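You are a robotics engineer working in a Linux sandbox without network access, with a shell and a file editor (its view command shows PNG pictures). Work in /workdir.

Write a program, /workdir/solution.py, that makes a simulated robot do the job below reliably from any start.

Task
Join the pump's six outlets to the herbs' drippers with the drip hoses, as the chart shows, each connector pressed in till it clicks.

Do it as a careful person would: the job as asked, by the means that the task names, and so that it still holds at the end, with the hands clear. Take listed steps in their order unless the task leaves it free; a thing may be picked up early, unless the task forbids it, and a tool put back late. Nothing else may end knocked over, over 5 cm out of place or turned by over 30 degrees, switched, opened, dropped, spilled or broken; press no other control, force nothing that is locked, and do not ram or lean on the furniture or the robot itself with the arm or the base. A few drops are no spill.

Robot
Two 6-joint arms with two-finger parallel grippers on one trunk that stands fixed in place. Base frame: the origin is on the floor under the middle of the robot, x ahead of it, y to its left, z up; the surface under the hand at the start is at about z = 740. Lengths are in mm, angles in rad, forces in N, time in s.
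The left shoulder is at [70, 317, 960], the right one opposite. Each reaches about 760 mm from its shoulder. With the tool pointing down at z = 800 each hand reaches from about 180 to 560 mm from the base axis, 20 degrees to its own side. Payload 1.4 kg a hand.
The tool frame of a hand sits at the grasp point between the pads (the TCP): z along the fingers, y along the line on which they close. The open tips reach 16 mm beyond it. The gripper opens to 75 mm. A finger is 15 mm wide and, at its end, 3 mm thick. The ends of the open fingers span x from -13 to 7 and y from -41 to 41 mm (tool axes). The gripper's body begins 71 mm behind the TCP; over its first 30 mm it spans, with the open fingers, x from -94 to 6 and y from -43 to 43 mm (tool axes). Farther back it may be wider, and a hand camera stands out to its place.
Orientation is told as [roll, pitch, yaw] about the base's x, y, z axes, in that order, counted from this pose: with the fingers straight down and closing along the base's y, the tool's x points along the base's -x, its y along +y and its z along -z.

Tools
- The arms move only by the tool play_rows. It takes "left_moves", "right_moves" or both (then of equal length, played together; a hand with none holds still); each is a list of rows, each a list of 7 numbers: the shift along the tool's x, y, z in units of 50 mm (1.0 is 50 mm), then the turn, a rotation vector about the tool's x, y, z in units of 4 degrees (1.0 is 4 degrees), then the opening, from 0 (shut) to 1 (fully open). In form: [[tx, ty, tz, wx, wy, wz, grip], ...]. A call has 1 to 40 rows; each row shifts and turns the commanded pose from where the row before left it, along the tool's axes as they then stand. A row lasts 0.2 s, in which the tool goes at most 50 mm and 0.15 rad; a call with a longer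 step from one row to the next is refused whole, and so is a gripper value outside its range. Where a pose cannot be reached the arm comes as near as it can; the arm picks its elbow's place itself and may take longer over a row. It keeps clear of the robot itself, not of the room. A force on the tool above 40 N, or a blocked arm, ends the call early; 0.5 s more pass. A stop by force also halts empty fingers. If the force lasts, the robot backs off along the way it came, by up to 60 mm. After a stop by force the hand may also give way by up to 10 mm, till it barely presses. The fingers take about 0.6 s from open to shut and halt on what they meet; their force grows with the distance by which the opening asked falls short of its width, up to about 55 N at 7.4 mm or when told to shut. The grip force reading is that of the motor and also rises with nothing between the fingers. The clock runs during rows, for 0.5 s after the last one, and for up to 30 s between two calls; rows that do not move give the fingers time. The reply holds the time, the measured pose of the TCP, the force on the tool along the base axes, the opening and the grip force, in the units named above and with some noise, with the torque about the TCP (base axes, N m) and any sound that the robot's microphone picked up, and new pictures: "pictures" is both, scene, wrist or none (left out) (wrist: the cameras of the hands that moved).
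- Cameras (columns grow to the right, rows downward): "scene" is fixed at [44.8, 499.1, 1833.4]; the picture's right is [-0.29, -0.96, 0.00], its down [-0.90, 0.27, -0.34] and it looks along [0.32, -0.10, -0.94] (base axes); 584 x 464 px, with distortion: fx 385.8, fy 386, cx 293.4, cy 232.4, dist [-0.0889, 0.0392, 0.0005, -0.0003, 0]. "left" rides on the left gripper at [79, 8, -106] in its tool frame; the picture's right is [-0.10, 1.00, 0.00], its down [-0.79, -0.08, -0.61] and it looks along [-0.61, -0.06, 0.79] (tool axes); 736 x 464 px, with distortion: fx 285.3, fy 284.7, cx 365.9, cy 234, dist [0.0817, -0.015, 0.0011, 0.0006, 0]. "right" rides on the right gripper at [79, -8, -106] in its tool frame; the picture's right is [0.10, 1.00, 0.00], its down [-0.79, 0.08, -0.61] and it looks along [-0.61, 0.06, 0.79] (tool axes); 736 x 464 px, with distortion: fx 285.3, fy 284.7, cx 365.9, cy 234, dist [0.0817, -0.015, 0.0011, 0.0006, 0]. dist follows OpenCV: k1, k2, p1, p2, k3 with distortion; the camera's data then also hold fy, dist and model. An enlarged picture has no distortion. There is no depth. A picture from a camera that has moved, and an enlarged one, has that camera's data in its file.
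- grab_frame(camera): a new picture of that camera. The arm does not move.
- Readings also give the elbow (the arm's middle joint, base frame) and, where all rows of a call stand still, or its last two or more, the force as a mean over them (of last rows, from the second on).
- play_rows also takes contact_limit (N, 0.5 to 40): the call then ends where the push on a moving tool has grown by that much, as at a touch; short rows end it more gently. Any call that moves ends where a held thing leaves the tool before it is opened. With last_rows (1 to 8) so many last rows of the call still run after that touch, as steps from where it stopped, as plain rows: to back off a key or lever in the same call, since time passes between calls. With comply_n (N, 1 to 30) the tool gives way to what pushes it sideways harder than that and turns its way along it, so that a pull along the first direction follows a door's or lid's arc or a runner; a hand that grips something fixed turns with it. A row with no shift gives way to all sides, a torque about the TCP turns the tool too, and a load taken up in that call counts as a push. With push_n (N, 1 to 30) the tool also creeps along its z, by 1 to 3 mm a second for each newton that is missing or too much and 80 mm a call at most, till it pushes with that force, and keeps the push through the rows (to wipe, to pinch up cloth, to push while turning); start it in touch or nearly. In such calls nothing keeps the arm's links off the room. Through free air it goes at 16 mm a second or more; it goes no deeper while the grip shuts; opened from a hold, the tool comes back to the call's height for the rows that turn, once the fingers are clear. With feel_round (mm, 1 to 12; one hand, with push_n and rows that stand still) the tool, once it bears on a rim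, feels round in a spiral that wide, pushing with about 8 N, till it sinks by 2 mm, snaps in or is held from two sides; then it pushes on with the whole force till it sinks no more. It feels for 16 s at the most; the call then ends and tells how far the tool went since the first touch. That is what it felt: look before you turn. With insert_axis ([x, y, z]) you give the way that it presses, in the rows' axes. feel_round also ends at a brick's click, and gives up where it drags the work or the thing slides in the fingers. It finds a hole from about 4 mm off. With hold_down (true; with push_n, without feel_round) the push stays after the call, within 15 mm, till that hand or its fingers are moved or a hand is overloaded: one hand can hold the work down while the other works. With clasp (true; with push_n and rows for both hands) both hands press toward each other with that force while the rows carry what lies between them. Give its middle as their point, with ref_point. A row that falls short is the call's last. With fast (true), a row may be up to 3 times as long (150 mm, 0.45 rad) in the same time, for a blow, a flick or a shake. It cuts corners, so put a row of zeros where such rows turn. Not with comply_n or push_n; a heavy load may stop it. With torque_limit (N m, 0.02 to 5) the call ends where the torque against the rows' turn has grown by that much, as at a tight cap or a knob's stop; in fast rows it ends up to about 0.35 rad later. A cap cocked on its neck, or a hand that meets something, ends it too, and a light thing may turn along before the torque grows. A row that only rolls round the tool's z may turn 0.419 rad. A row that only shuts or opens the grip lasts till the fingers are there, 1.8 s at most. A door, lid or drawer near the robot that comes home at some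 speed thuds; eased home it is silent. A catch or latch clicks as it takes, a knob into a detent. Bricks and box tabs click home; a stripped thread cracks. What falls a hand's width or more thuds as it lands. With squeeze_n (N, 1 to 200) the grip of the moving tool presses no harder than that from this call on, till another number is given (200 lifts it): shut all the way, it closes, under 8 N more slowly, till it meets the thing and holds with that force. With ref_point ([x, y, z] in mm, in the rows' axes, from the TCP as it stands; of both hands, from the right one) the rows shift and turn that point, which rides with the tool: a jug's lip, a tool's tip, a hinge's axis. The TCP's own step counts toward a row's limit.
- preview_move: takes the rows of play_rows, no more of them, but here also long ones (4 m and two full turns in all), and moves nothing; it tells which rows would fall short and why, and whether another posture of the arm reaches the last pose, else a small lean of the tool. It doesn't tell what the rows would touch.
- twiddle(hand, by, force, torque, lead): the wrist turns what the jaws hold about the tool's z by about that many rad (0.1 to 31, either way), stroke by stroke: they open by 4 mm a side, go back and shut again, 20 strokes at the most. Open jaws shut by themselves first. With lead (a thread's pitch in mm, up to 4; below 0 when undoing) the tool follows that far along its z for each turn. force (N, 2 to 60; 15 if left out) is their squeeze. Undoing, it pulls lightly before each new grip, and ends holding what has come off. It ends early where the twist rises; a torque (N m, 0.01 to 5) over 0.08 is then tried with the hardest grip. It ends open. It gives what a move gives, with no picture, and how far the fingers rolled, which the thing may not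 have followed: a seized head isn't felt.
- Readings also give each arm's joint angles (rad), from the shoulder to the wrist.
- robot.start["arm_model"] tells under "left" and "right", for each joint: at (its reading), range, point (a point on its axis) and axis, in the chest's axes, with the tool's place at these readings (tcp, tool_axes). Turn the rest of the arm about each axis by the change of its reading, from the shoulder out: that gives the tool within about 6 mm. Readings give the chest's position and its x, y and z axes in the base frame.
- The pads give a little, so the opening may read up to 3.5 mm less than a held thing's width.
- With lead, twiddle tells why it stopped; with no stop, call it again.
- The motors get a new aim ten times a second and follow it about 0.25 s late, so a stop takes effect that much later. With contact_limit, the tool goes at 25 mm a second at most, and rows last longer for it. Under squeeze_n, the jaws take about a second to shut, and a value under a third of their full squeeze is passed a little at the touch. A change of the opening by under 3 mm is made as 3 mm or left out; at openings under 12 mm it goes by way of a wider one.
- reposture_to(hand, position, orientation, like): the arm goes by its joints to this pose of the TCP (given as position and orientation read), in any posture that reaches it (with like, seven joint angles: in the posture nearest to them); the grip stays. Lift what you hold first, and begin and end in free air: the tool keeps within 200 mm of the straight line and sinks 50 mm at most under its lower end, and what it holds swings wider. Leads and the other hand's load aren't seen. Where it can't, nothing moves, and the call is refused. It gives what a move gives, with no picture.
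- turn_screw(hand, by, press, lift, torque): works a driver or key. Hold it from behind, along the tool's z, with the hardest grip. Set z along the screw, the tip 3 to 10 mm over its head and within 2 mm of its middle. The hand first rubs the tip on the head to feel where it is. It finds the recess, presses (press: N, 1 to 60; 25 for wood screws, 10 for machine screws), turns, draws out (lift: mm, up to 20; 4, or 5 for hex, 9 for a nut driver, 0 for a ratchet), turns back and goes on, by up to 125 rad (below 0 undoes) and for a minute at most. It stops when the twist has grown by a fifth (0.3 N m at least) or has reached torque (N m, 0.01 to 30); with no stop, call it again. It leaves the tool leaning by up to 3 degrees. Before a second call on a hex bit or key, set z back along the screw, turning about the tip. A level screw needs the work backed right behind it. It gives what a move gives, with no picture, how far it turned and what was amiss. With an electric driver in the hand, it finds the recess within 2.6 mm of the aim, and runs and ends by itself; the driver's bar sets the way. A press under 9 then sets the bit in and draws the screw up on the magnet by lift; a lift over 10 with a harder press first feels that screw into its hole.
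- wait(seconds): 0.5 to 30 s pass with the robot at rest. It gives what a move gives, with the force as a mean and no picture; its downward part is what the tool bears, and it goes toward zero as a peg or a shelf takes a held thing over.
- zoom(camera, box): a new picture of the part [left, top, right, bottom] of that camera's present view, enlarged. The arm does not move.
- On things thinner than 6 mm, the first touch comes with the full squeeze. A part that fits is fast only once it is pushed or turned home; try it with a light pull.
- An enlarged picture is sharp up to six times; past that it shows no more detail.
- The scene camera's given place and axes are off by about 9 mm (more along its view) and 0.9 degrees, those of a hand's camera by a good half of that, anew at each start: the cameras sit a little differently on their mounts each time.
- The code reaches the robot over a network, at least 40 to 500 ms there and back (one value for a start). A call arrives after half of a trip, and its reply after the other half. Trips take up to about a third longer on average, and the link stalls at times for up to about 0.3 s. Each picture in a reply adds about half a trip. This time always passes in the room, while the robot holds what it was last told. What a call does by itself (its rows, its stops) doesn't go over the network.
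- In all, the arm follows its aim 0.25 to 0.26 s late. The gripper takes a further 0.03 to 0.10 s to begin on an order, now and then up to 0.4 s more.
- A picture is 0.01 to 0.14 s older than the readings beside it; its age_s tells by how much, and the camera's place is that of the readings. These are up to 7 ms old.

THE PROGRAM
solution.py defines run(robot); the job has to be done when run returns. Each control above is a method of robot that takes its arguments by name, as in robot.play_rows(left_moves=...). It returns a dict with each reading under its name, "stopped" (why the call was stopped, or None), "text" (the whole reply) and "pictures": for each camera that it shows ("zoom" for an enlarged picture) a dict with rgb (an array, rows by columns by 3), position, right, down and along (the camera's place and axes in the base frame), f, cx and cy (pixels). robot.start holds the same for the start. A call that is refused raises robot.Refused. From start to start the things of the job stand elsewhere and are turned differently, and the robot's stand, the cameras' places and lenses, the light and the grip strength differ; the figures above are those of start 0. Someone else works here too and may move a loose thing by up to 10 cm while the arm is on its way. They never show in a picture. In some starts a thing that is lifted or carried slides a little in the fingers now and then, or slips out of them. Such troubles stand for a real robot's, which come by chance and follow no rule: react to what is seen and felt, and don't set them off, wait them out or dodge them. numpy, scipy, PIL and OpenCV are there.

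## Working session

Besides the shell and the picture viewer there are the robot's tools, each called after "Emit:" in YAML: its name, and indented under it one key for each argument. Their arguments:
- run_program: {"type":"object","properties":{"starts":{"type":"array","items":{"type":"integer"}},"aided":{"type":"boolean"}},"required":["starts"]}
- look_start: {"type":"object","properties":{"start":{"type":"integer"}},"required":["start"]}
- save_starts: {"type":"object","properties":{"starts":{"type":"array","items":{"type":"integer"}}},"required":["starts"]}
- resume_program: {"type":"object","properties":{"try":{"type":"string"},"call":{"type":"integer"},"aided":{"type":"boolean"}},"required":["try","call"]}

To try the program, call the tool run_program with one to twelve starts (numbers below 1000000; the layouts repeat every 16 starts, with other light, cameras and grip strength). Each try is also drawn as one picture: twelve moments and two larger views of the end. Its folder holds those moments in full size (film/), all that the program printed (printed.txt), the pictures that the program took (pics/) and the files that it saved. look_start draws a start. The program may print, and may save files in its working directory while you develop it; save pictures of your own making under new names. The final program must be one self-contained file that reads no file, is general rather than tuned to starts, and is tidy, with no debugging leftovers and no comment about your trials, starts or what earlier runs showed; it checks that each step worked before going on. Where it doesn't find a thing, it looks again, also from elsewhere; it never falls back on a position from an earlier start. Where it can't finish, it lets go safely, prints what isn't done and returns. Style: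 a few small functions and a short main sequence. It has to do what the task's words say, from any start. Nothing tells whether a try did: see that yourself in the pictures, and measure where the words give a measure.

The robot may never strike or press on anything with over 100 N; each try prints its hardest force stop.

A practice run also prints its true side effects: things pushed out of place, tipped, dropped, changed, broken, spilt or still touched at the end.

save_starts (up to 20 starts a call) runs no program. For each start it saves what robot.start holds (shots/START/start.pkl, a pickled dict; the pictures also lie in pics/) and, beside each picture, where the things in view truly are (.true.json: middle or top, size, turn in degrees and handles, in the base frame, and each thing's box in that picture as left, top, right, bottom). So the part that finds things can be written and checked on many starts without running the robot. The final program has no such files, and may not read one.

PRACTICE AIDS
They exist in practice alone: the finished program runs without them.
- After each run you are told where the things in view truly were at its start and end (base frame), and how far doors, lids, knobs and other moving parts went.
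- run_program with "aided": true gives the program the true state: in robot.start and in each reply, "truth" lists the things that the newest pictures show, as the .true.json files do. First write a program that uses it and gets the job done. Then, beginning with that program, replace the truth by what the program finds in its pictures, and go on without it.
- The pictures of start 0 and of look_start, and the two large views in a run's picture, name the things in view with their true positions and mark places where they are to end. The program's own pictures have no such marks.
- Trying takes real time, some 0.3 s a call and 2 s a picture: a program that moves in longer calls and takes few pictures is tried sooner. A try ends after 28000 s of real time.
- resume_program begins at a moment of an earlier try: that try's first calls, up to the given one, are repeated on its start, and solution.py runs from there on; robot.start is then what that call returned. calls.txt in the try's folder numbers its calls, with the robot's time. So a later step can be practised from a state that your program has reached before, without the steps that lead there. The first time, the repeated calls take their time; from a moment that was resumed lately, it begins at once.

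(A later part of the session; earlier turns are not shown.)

View /workdir/tmp/m.jpg

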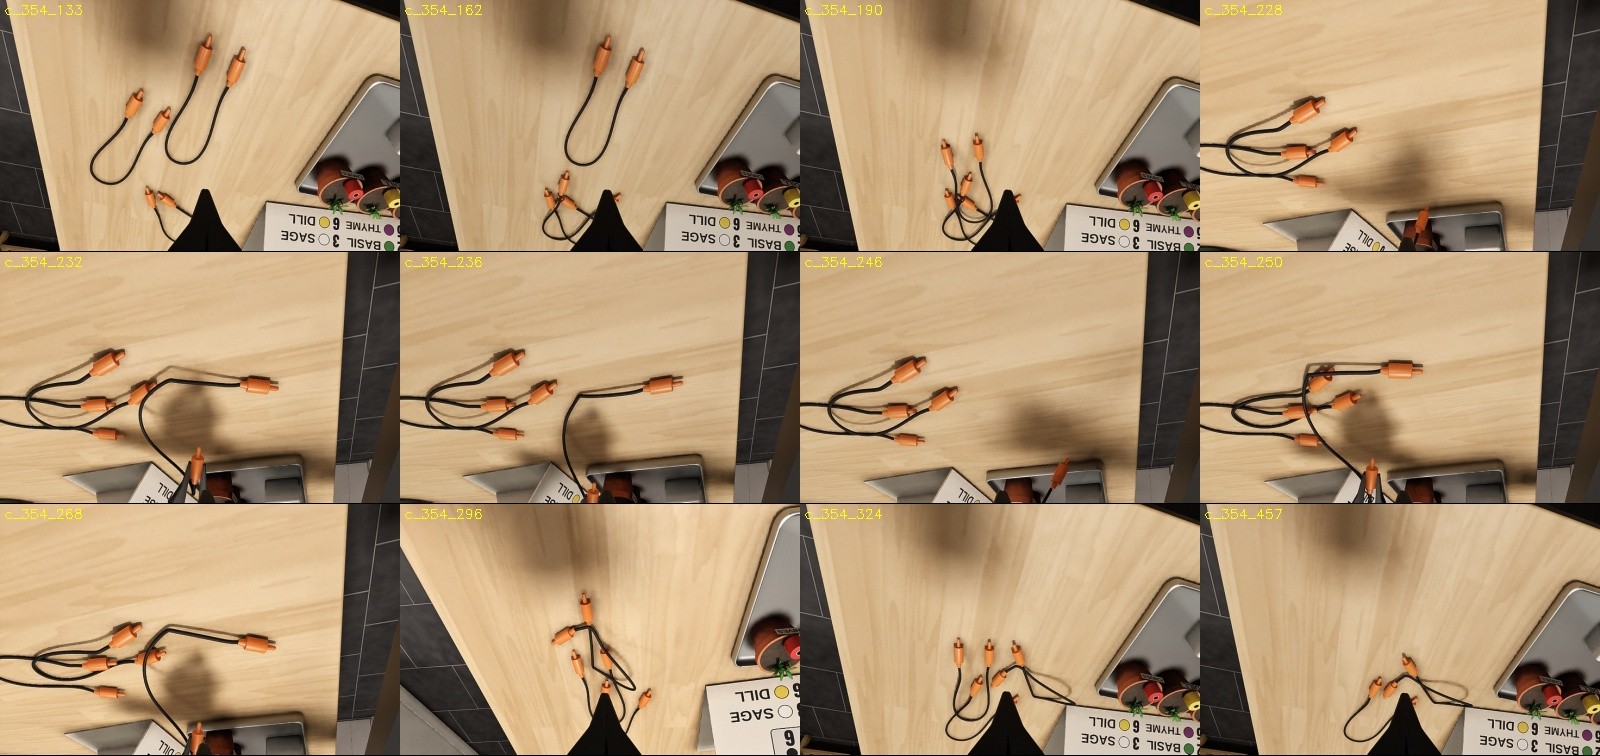

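```bash
cd /workdir; ls; wc -l dev/*.py | head -80
```

```text
dev
fin.sh
fl.sh
lg.sh
mk.sh
pics
runs
shots
solution.py
start0
tmp
tr.sh
   267 dev/arm.py
    80 dev/arm_old.py
    25 dev/ba0.py
   203 dev/con.py
    15 dev/cp.py
    63 dev/dbg.py
    29 dev/e1.py
    28 dev/e10.py
    25 dev/e11.py
    30 dev/e12.py
    14 dev/e13.py
    15 dev/e14.py
    26 dev/e15.py
    15 dev/e16.py
    33 dev/e17.py
    13 dev/e18.py
    12 dev/e19.py
    19 dev/e2.py
    21 dev/e3.py
    20 dev/e4.py
    27 dev/e5.py
    16 dev/e6.py
    16 dev/e7.py
    14 dev/e8.py
    26 dev/e9.py
     7 dev/ed.py
   574 dev/job.py
    30 dev/kin.py
    20 dev/lint.py
    10 dev/mont.py
     9 dev/off.py
    16 dev/res.py
    11 dev/seat.py
   305 dev/sk.py
     8 dev/t1.py
    10 dev/t10.py
    10 dev/t11.py
    19 dev/t12.py
    27 dev/t13.py
    19 dev/t14.py
    27 dev/t15.py
     8 dev/t16.py
    19 dev/t17.py
    13 dev/t18.py
     9 dev/t19.py
    12 dev/t2.py
    13 dev/t20.py
    11 dev/t21.py
     7 dev/t22.py
    20 dev/t23.py
    16 dev/t24.py
    18 dev/t25.py
     8 dev/t26.py
    17 dev/t27.py
    28 dev/t28.py
     7 dev/t29.py
     9 dev/t3.py
     8 dev/t30.py
    16 dev/t31.py
    12 dev/t32.py
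    10 dev/t33.py
    13 dev/t34.py
     7 dev/t35.py
    11 dev/t36.py
    14 dev/t4.py
    11 dev/t40.py
    14 dev/t41.py
    21 dev/t42.py
    14 dev/t43.py
    10 dev/t44.py
    20 dev/t5.py
    28 dev/t50.py
    26 dev/t51.py
    13 dev/t52.py
     7 dev/t6.py
    12 dev/t7.py
     5 dev/t8.py
    12 dev/t9.py
    10 dev/t_ik.py
    13 dev/t_tip.py
```

```bash
cd /workdir; cat dev/job.py | head -520
```

```text
# ---- The job

class Planter:
    """The tray with the pump and the pots, the chart behind it, and how far the job has got.

    The bench is the part of the table on its right that both hands reach.
    """

    def __init__(self):
        self.p = self.R = self.origin = self.flat = self.bench = self.colours = None
        self.pairs, self.mouths, self.plugged, self.clicked, self.caught = [], {}, {}, set(), []
        self.corner = np.array([180, -210, 0])

    def find(self, left):
        """Find the pump, read the chart and note all sockets; looks from other places as long as that fails."""
        left.g = 75
        for x, y in ((230, 330), (290, 260), (230, 400), (215, 270), (300, 370)):
            if self.locate(left, np.array([x, y, 1010]), -15) and self.locate(left, self.spot(30, (y - 330) / 3, 190), -10):
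                if self.read(left) and self.survey_all(left):
                    self.bench = self.spot(30, -400, 0)
                    self.bench[0] = np.clip(self.bench[0], 330, 370)
                    return
                left.rise(240)
        raise Trouble('the pump or its chart is not to be seen')

    def locate(self, left, p, tilt):
        left.line(p, ori(0, tilt))
        view = left.look()
        p, R = find_pump(view)
        fits = [fit_planter(view, p + shift * R[:, 1], R) for shift in (0, -40, 40)]
        self.p, self.R, agreed = max(fits, key=lambda fit: len(fit[2]))
        LOG('pump', self.p, np.degrees(rlog(self.R)), [fit[2] for fit in fits])  #D
        self.origin, self.flat = above(self.p, 0), rv(np.radians(heading(self.R[:, 0])) * UP)
        self.colours = dripper_colours(view, self.p, self.R)
        return len(agreed) >= 8

    def read(self, left):
        left.line(self.spot(40, 0, 240), ori(0, -32))
        self.pairs = read_chart(left.look(), self.p, self.R, self.colours)
        return bool(self.pairs)

    def survey(self, left, socket, wish):
        """Note where the socket's mouth seems to be for a hand that is about to plug it, at a yaw near the one wished."""
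        mouth = self.p + self.R @ SOCKETS[socket]
        yaw = max(wish + np.arange(-50, 51, 5),
                  key=lambda yaw: min(left.room(mouth + 100 * UP, ori(yaw, -SLANT)), 20) - abs(yaw - wish) / 100)
        R = ori(yaw, -SLANT)
        over = [(above(left.p, 240), left.R), (above(mouth, 240), R)] if socket < 7 else []
        left.route(*over, (mouth + 38 * UP, R))
        self.p, self.R, agreed = fit_planter(left.look(), self.p, self.R)
        LOG('survey', socket, yaw, self.p + self.R @ SOCKETS[socket] - mouth, np.degrees(rlog(self.R)), agreed)  #D
        self.mouths[socket] = self.p + self.R @ SOCKETS[socket], self.R, yaw
        return len(agreed) >= 2

    def survey_all(self, left):
        wishes = [(a, np.clip(heading(self.flat @ (SOCKETS[b] - SOCKETS[a])), -50, 50)) for a, b in self.pairs]
        return all(self.survey(left, *wish) for wish in wishes + [(dripper, -20) for _, dripper in self.pairs])

    def spot(self, back, left, height):
        return self.origin + self.flat @ [back, left, height]

    def local(self, P):
        return (P - self.origin) @ self.flat

    def beside(self, P):
        return abs(self.local(P)[1]) > 205

    def near_bench(self, hand):
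        """Spots on which this hand can lay a connector for the right hand to take by its pin."""
        xs = (30, 0, -30) if hand.name == 'left' else (75, 100)
        return [self.bench + [x, y, 0] for y in range(-50, 60, 20) for x in xs]

    def behind_bench(self):
        """Spots on which the right hand can lay a hose out of the way."""
        return [self.bench + [x, y, 0] for x in (150, 190) for y in range(-120, 81, 20)]

    def room(self, p, R):
        """How far a hand in this pose stays from the pots and the chart."""
        back, left, height = self.local(p + BULK @ R.T).T
        pots = np.maximum(np.abs(left) - 205, height - np.interp(back, [-110, -20, 60, 150, 230], [0, 90, 110, 110, 0]))
        back, left = back - min(self.corner[0], 180), left - self.corner[1]
        chart = np.maximum(np.abs(left - 205) - 205, height - np.interp(back, [-30, 160, 270], [0, 255, 0]))
        return min(pots.min(), chart.min())


def scan(hand, spot, yaw, tilt):
    """Enlarged picture of the table round the spot."""
    hand.g, R = 0, ori(yaw, tilt)
    places = [spot + height * (UP - 0.36 * toward(yaw)) for height in (280, 240, 200)]
    hand.line(max(places, key=lambda p: min(hand.margin(p, R), 0.03)), R)
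    return hand.zoom(spot, 170)


def ease(hand, planter, p, R):
    """Above 0 where the hand can come down into this pose; 0.3 where it does so with room to spare."""
    return min(hand.margin(p, R), hand.margin(p + 70 * UP, R), hand.room(p, R) / 100 - 0.05, planter.room(p, R) / 100 - 0.05, 0.3)


def hoist(hand, planter, goal):
    """Lift a hanging hose off the table, or clear of the planter, on the way to the goal."""
    if planter.local(hand.p)[1] < -230:
        hand.rise(330)
    else:
        hand.rise(240)
        azimuths = np.linspace(heading(hand.p - hand.base), heading(goal - hand.base), 5)
        hand.route(*((hand.base + 350 * toward(azimuth) + 380 * UP, ori(azimuth, -85)) for azimuth in azimuths))


def lay_down(hand, planter, spots):
    """Lay the hose that hangs from the hand on the first of these spots that is within reach."""
    axis = hand.held[1]
    yaw = -75 if axis[0] < 0 else 60 if hand.name == 'left' else 15 + chance(30)
    p, R = max(((spot + 14 * UP, ori(yaw, tilt)) for spot, tilt in product(spots, (-45, -30, -10, 10, 30))),
               key=lambda o: min(ease(hand, planter, *o), 0.15) - abs(o[1][2] @ axis) / 50)
    p = p - UP * min(R[2] @ part for part in (CORNER, hand.held[0] + 11 * axis, hand.held[0] - 32 * axis))
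    hoist(hand, planter, p)
    hand.route((above(p + 80 * toward(heading(R @ axis)), 330), R), (p + 100 * UP, R), (p + 40 * UP, R), step=25)
    touch_down(hand, p + 18 * UP, R, 18)
    hand.grip(40)
    hand.route((p + 100 * UP, R), (above(p, 300), R))


def withdraw(hand):
    """Let go and draw the fingers back, or another way where there is no room behind."""
    hand.grip(max(hand.g, 26))
    ways = [hand.p + 40 * UP + way for way in (-50 * hand.R[:, 2], [20, 0, 0], [0, 40 * np.sign(hand.base[1]), -20])]
    for p in sorted(ways, key=lambda p: -min(hand.room(p, hand.R), 100 * hand.margin(p, hand.R), 8)):
        with suppress(Trouble):
            hand.line(p, step=20)
            break


def park(hand):
    """Move a hand up and out of the other's way."""
    azimuth = 45 if hand.name == 'left' else -10
    hand.route((above(hand.p, max(hand.p[2] - TABLE, 280)), hand.R),
               (above(hand.base + 270 * toward(azimuth), 320), ori(azimuth, -35)))


def lift_any(hand, planter, view, connectors):
    """Pick up the connector that is easiest to take by its body or by its collar."""
    def merit(option):
        opening, face, axis, tilt, sense, back = option
        spots = (face - back * axis + side * (opening / 2 + 1) * np.cross(axis, UP) for side in (1, -1))
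        clutter = sum(litter(view, P, opening / 4, (face, axis)) for P in spots) / 2
        effort = back / 250 + abs(tilt + 10) / 1000 + np.linalg.norm(face - hand.base) / 2000
        liking = sense * (0.05 if hand.name == 'left' else -0.05) + chance(0.03)
        return ease(hand, planter, *waist_pose(*option[1:])) - clutter - effort + liking
    grasps = product(connectors, (-45, -30, -10, 10, 25), ((28, 1, 12), (28, -1, 12), (16, -1, 38)))
    pick_waist(hand, *max(((opening, *c, tilt, sense, back) for c, tilt, (opening, sense, back) in grasps), key=merit))


def by_distance(connectors, P):
    return sorted(connectors, key=lambda c: np.linalg.norm(c[0] - P))


def by_litter(view, spots):
    return sorted(spots, key=lambda P: litter(view, P, 45) + chance(0.005))


def curls_left(face, axis, connectors):
    """Whether the nearest other connector lies to the left of this one's hose."""
    return any(np.cross(other - face, axis)[2] > 0 for other, _ in by_distance(connectors, face)[1:2])


def find_caught(planter, view):
    """Note where the chart's corner stands; gives the ends of a hose that is caught in the chart and would drag it along."""
    corner, connectors = chart_corner(view, planter.spot(*planter.corner), planter.flat, 100), find_lying(view, planter.beside)
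    if corner is not None and connectors:
        nearest = by_distance(connectors, corner)[0][0]
        planter.corner = planter.local(above(view.on_table(corner - view.pos, nearest[2] - TABLE - 7), 0))
        for face, axis in connectors:
            if runs_under(view, face, axis, corner, planter.flat):
                return by_distance(connectors, face)[:2]
    return []


def search(right, left, planter, vary):
    """Look for loose connectors on both sides of the planter; gives the hand that sees some, its picture and them."""
    sides = {right: [(planter.bench + [x, 0, 0], 10, tilt) for x, tilt in ((20, -15), (160, -15), (-30, -4))],
             left: [(planter.spot(110, 430, 0), 50, -15), (planter.spot(30, 380, 0), 50, -4)]}
    for hand, other in ((right, left), (left, right)):
        park(other)
        for spot, yaw, tilt in sides[hand]:
            view = scan(hand, spot, yaw + vary * (chance(40) - 20), tilt)
            connectors = [c for c in find_lying(view, planter.beside)
                          if all(np.linalg.norm(c[0] - end) > 28 for end, _ in planter.caught)]
            for c in connectors: LOG('lying', c, litter(view, c[0] + 16 * c[1], 13, c)); DRAW(view, *c)  #D
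            if connectors:
                return hand, view, connectors
    raise Trouble('no loose hose is to be seen')


def take_first_end(right, planter, view, candidates, connectors):
    """Try the connectors whose pins are clear and within reach, the easiest first."""
    def merit(option):
        face, axis, tilt = option
        return ease(right, planter, *pin_pose(*option)) - 10 * litter_at_pin(view, face, axis) - (tilt + 32) / 100
    options = [max(((*c, tilt) for tilt in (-32, -24)), key=merit) for c in candidates]
    for option in sorted(options, key=lambda option: chance(0.05) - merit(option)):
        LOG('option', option, merit(option))  #D
        if merit(option) > 0.07 and not right.held:
            right.curl = curls_left(*option[:2], connectors)
            pick_pin(right, *option)


def fetch(right, left, planter, vary):
    """Get one end of a loose hose into the right hand, or move a hose so that this can be done next."""
    hand, view, connectors = search(right, left, planter, vary)
    in_the_way = [c for c in connectors if hand is right and c[0][0] < planter.bench[0] + 70]
    spots = planter.near_bench(hand)
    if len(in_the_way) > 2:
        spots = planter.behind_bench()
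    elif hand is right and not vary:
        take_first_end(right, planter, view, in_the_way or connectors, connectors)
    if not right.held:
        lift_any(hand, planter, view, in_the_way or connectors)
        lay_down(hand, planter, by_litter(view, spots) if hand is right else spots)


def meeting(right, left, end):
    """Pose in which the right hand holds out a connector whose hose leads to the given place."""
    face, axis = right.held

    def pose(yaw, slope, distance):
        R = ori(yaw, slope - np.degrees(np.arctan2(axis[0], axis[2])))
        return above(end, 190) - distance * toward(yaw) - R @ face, R

    def merit(option):
        _, slope, distance = option
        p, R = pose(*option)
        q, S = rear_pose(p + R @ face, R @ axis, R[:, 1])
        reach = min(right.margin(p, R), left.margin(q, S), left.margin(q - 70 * S @ [-0.3, 0, 1], S) + 0.05)
        return min(reach, right.room(p, R) / 100, 0.18) - abs(distance - 170) / 1000 - abs(slope - 40) / 500
    return pose(*max(product(range(50, 111, 5), (30, 40, 50), range(110, 211, 20)), key=merit))


def pass_first_end(right, left, planter):
    """The right hand lifts the hose and gives its end to the left hand."""
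    p, R = meeting(right, left, planter.bench + [70, 150, 0])
    right.rise(140)
    hoist(right, planter, p)
    right.route((p + [0, -130, 120], ori(50, -50)), (p + [0, -80, 50], ori(55, -65)), (p, R))
    hand_over(right, left)


def landing(right, left, planter, view, vary):
    """Poses in which the left hand lets the hose's free end down on a clear part of the table and drags it flat."""
    def drags(spot, yaw):
        way = (45, 120), (120, 105), (145, 115), (170, 125)
        return [(above(spot + drag * toward(yaw), height), ori(yaw, 35)) for drag, height in way]

    def merit(option):
        spot, yaw = option
        end, nearest = spot + [25, 25, 7], spot + [-20 - 35 * vary, 25, 7]
        room = min(min(left.margin(*pose), planter.room(*pose) / 100 - 0.08) for pose in drags(spot, yaw))
        grasp = ease(right, planter, *pin_pose(nearest, -toward(yaw), -32)) / 2
        return (3 * min(room, grasp, planter.local(nearest)[0] / 100 + 0.75, 0.1)
                - 4 * litter(view, end, 65) - abs(yaw - 45) / 800 - (spot - planter.bench)[1] / 2000 + chance(0.02))
    spots = [planter.bench + [x, y, 0] for x in range(-75, 50, 15) for y in range(-90, 100, 20)]
    spot, yaw = max(product(spots, (35, 45, 55, 65)), key=merit)
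    LOG('landing', (spot, yaw), right.curl)  #D
    if right.curl:
        descent = [(above(spot, 325), ori(0, -30)), (above(spot, 300), ori(0, -30)), (above(spot, 195), ori(yaw, 35))]
    else:
        descent = [(above(spot + [0, 50, 0], height), ori(turn, -SLANT)) for height, turn in ((330, 0), (325, -50), (160, -50))]
    return descent + drags(spot, yaw)


def free_end(before, view, where):
    """The connector that has come to lie on the table between two pictures; None unless it is beyond doubt."""
    others = find_lying(before, where)
    new = [c for c in find_lying(view, where) if has_changed(before, view, *c)]
    for c in new: LOG('seen', c, litter(view, c[0] + 16 * c[1], 13, c), [(int(np.linalg.norm(o[0] - c[0])), int(has_changed(before, view, *o))) for o in others]); DRAW(view, *c)  #D
    if len(new) == 1 and all(np.linalg.norm(c[0] - new[0][0]) > (110 if has_changed(before, view, *c) else 36) for c in others):
        return new[0]
    return None


def drag_on(right, left, planter, face):
    """Pose to which the left hand pulls the hose, so that its free end follows to where the right hand can take it."""
    def pose(pull, way, yaw, tilt):
        return above(face + (TAUT + pull) * toward(way), 125), ori(yaw, tilt)

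    def room(p, R):
        return min(left.margin(p, R), planter.room(p, R) / 100 - 0.08, -planter.local(p)[1] / 100 - 2.45)

    def merit(option):
        pull, way, yaw, tilt = option
        grasp = pin_pose(above(face + pull * toward(way), 7), -toward(way), -32)
        return min(room(*pose(*option)), ease(right, planter, *grasp) / 2, 0.1) - (pull + abs(yaw - way)) / 5000 + tilt / 2000
    options = [o for o in product((25, 50, 75, 100), range(0, 90, 5), (25, 45, 65), (35, 20)) if room(*pose(*o)) > 0]
    if not options:
        raise Trouble('there is no room to drag the hose')
    return pose(*max(options, key=merit))


def take_second_end(right, left, planter, vary):
    """The left hand lets the other end down on the table, and the right hand picks it up."""
    right.g, middle = 0, planter.bench + [0, -45, 0]
    right.line(above(middle - 175 * toward(68), 230), ori(68, -35))
    hoist(left, planter, middle)
    left.line(above(planter.bench + [0, 60, 0], 330))
    before = right.zoom(middle, 130)
    poses = landing(right, left, planter, before, vary)
    right.curl = not right.curl
    left.route(*poses[:-3], step=15)
    drags = poses[-3:]
    for distance, least_ease in ((65, 0.05), (65, 0.05), (35, 0.05), (35, -0.03)):
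        left.line(*drags.pop(0), step=15)
        view = right.zoom(middle, 130)
        end = free_end(before, view, lambda P: (P - left.p)[:2] @ left.R[:2, 0] > 15)
        if (end and (end[0] - left.p)[:2] @ end[1][:2] > distance and litter_at_pin(view, *end) < 0.03
                and ease(right, planter, *pin_pose(*end, -32)) > least_ease):
            pick_pin(right, *end, -32)
            break
        if not drags and not end:
            break
        drags = drags or [drag_on(right, left, planter, end[0])]
    if not right.held:
        raise Trouble('the second end does not lie free')


def lift_both_ends(right, left, planter):
    """The right hand makes way, and the left one turns so that the hose will not wind round its pin; then both rise."""
    def merit(p):
        apart = min(np.linalg.norm((p - left.p)[:2]), 125)
        return min(ease(right, planter, p, right.R), 0.05) + apart / 400 - np.linalg.norm(p - right.p) / 1000
    start = above(right.p, max(right.p[2] - TABLE, 40))
    right.line(max((start + way * toward(yaw) for way in (0, 30, 60, 90) for yaw in range(180, 301, 20)), key=merit), step=20)
    left.line(above(right.p + [20, 105, 0], 240), ori(-60, -SLANT))
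    together({left: (left.p + [0, 70, 0], left.R), right: (above(right.p, 190), right.R)})


def plug_in(left, planter, socket):
    """Press the held connector into the socket and let go of it; without a click, look whether it stands there."""
    push = find_hole(left, *planter.mouths[socket])
    face, axis = left.to_base(*left.held)[0] - 3 * UP, -push.up
    with suppress(Trouble):
        seat(left, push, planter.mouths[socket][0])
    with suppress(Trouble):
        left.grip(22)
    if 'snap' in left.heard:
        planter.clicked.add(socket)
    else:
        LOG('NOCLICK', socket)  #D
        track(left, face, axis, 5)
    planter.plugged[socket] = face, axis, left.R[:, 1]
    left.line(left.p + 50 * UP, step=15)
    left.rise(270)


def plug_first_end(right, left, planter, socket, failures):
    """The right hand keeps the rest of the hose out of the way, differently after each failure."""
    if right.p[2] < TABLE + 120:
        lift_both_ends(right, left, planter)
    mouth, _, yaw = planter.mouths[socket]
    p, R = meeting(right, left, mouth)
    together({left: (above(mouth, 220), ori(yaw, -SLANT)), right: (p + ([0, 0, 0], [0, 0, 70], [-30, 25, 10])[failures % 3], R)})
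    plug_in(left, planter, socket)


def plug_second_end(right, left, planter, socket):
    mouth, _, yaw = planter.mouths[socket]
    park(right)
    left.route((left.p + 50 * UP, ori(heading(-left.R[:, 0]), -10)), (above(mouth, 240), ori(yaw, -SLANT)))
    plug_in(left, planter, socket)


def unplug(left, planter, socket):
    """Take a hose back into the hand after its other end has slipped away."""
    face, axis, side = planter.plugged[socket]
    p, R = rear_pose(face, axis, side)
    left.line(above(p - 100 * R[:, 2], 270), R)
    take_rear(left, face, axis, side)
    pull_out(left, -axis)
    del planter.plugged[socket]
    planter.clicked.discard(socket)


def watch_chart(left, planter, corner, reach):
    """The left camera's picture of the chart's corner, and where the corner stands."""
    view = left.zoom(corner, 30 + reach)
    corner = chart_corner(view, corner, planter.flat, reach)
    if corner is None:
        raise Trouble("the chart's corner is not to be seen")
    return view, corner


def approach_chart(left, planter):
    """Bring the left hand over the chart's corner, looking again on the way; gives the corner's place."""
    left.g, corner, R = 0, planter.spot(*planter.corner), ori(heading(planter.flat[:, 0]), -15)
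    left.line(corner + planter.flat @ [-60, 0, 270], R)
    for place, reach in (([-60, 0, 190], 70), ([-10, 0, 130], 25)):
        left.line(corner + planter.flat @ place, R)
        _, corner = watch_chart(left, planter, corner, reach)
    return corner


def steady_chart(left, planter, view, corner):
    """Set the left fingers against the chart's right edge, just behind and above its corner."""
    def pose(*place):
        return corner + planter.flat @ place - R @ CORNER, R
    R = ori(heading(planter.flat[:, 0]) + 15, -46)
    left.route(pose(10, -25, 130), pose(45, -25, 100), step=15)
    floor = touch_down(left, *pose(45, -25, 25), 45) + R[2] @ CORNER
    corner = view.on_table(corner - view.pos, floor - TABLE)
    left.route(pose(40, -25, 20), pose(30, -20, 20), pose(30, 0, 20), step=5)


def work_loose(right, left, planter, pivot):
    """Rock the held hose sideways out of the chart's foot under a moderate pull, while the left hand steadies the chart."""
    def pose(swing):
        return above(pivot + length * toward(heading(planter.flat[:, 0]) - 90 + swing), 35), ori(80, -45)
    length = 180
    right.line(*pose(0), step=20)
    rest = approach_chart(left, planter)
    for length in range(190, 370, 10):
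        right.line(*pose(0))
        view, corner = watch_chart(left, planter, rest, 30)
        if np.linalg.norm(corner - rest) > 3:
            break
    else:
        return
    steady_chart(left, planter, view, corner)
    SCN(left.robot)  #D
    for _ in range(80):
        lag = (right.pm - right.p) @ planter.flat[:, 1]
        LOG('loose', length, lag, right.force); left.zoom(corner, 70)  #D
        if length > 345 and lag < 4:
            return
        length += np.clip(1.5 * (22 - lag), -10, 25)
        right.route(*map(pose, (0, -10, -20, -10, 0, 8, 0) if lag > 12 else (0,)), step=20)
    raise Trouble('a hose does not come out of the chart')


def free_caught(right, left, planter, view):
    """Take the caught hose by the end that comes from behind the chart, work it loose and lay it aside."""
    face, axis = min(planter.caught, key=lambda c: planter.local(c[0])[1])
    with suppress(Trouble):
        pick_waist(right, 28, face, axis, -32, -1, 12)
        work_loose(right, left, planter, planter.spot(*planter.corner) + right.pm - face)
        withdraw(left)
        park(left)
        lay_down(right, planter, by_litter(view, planter.behind_bench()))
    if right.held:
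        with suppress(Trouble):
            right.line(above(right.pm + 50 * planter.flat[:, 1], 28))
    for hand in (right, left):
        withdraw(hand)
        park(hand)


def clear_chart(right, left, planter):
    """See to it that no hose is caught in the chart."""
    for tries_left in (3, 2, 1, 0):
        view = scan(right, planter.bench + [20, 0, 0], 10, -15)
        planter.caught = find_caught(planter, view)
        STATE(left, right, planter); SCN(left.robot); LOG('CAUGHT', planter.caught, planter.corner)  #D
        if not planter.caught or not tries_left:
            break
        free_caught(right, left, planter, view)


def recover(right, left, planter, tethered, afresh):
    """Move the empty hands clear; to go back a step, let go of one end of the hose too."""
    if right.held and left.held and (afresh or right.part == 'waist'):
        with suppress(Trouble):
            left.rise(right.p[2] - TABLE + 130)
        right.grip(26)
        afresh = False
    elif left.held and not right.held and left.p[2] > right.p[2]:
        with suppress(Trouble):
            left.rise(260)
    for hand in (right, left):
        if not hand.held or afresh and tethered:
            withdraw(hand)
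            park(hand)
    for hand in (right, left):
        if hand.held and (afresh or hand.part == 'waist'):
            lay_down(hand, planter, planter.near_bench(hand))


def advance(right, left, planter, outlet, dripper, failures):
    """Take the next step toward joining the outlet and the dripper."""
    if dripper not in planter.plugged:
        if left.held and right.held:
            plug_first_end(right, left, planter, dripper, failures)
        elif left.held:
            take_second_end(right, left, planter, vary=failures % 2)
        elif right.held:
            pass_first_end(right, left, planter)
        else:
            fetch(right, left, planter, vary=failures % 2)
    elif left.held:
        plug_second_end(right, left, planter, outlet)
    elif right.held:
        hand_over(right, left)
    else:
        unplug(left, planter, dripper)


def join(right, left, planter, outlet, dripper):
    """Join the outlet and the dripper with a hose, trying again where a step fails."""
    steps = failures = 0
    while steps < 48 or dripper in planter.plugged:
        steps += 1
        try:
            if failures:
                tethered = dripper in planter.plugged
                recover(right, left, planter, tethered, afresh=failures % (6 if tethered else 3) == 0)
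            if outlet in planter.plugged:
                SCN(left.robot); LOG('JOINED', outlet, dripper)  #D
                return
            advance(right, left, planter, outlet, dripper, failures)
            failures = 0
        except (Trouble, ValueError, left.robot.Refused):
            LOG('TROUBLE', WHAT(), WHERE()); SCN(left.robot)  #D
```

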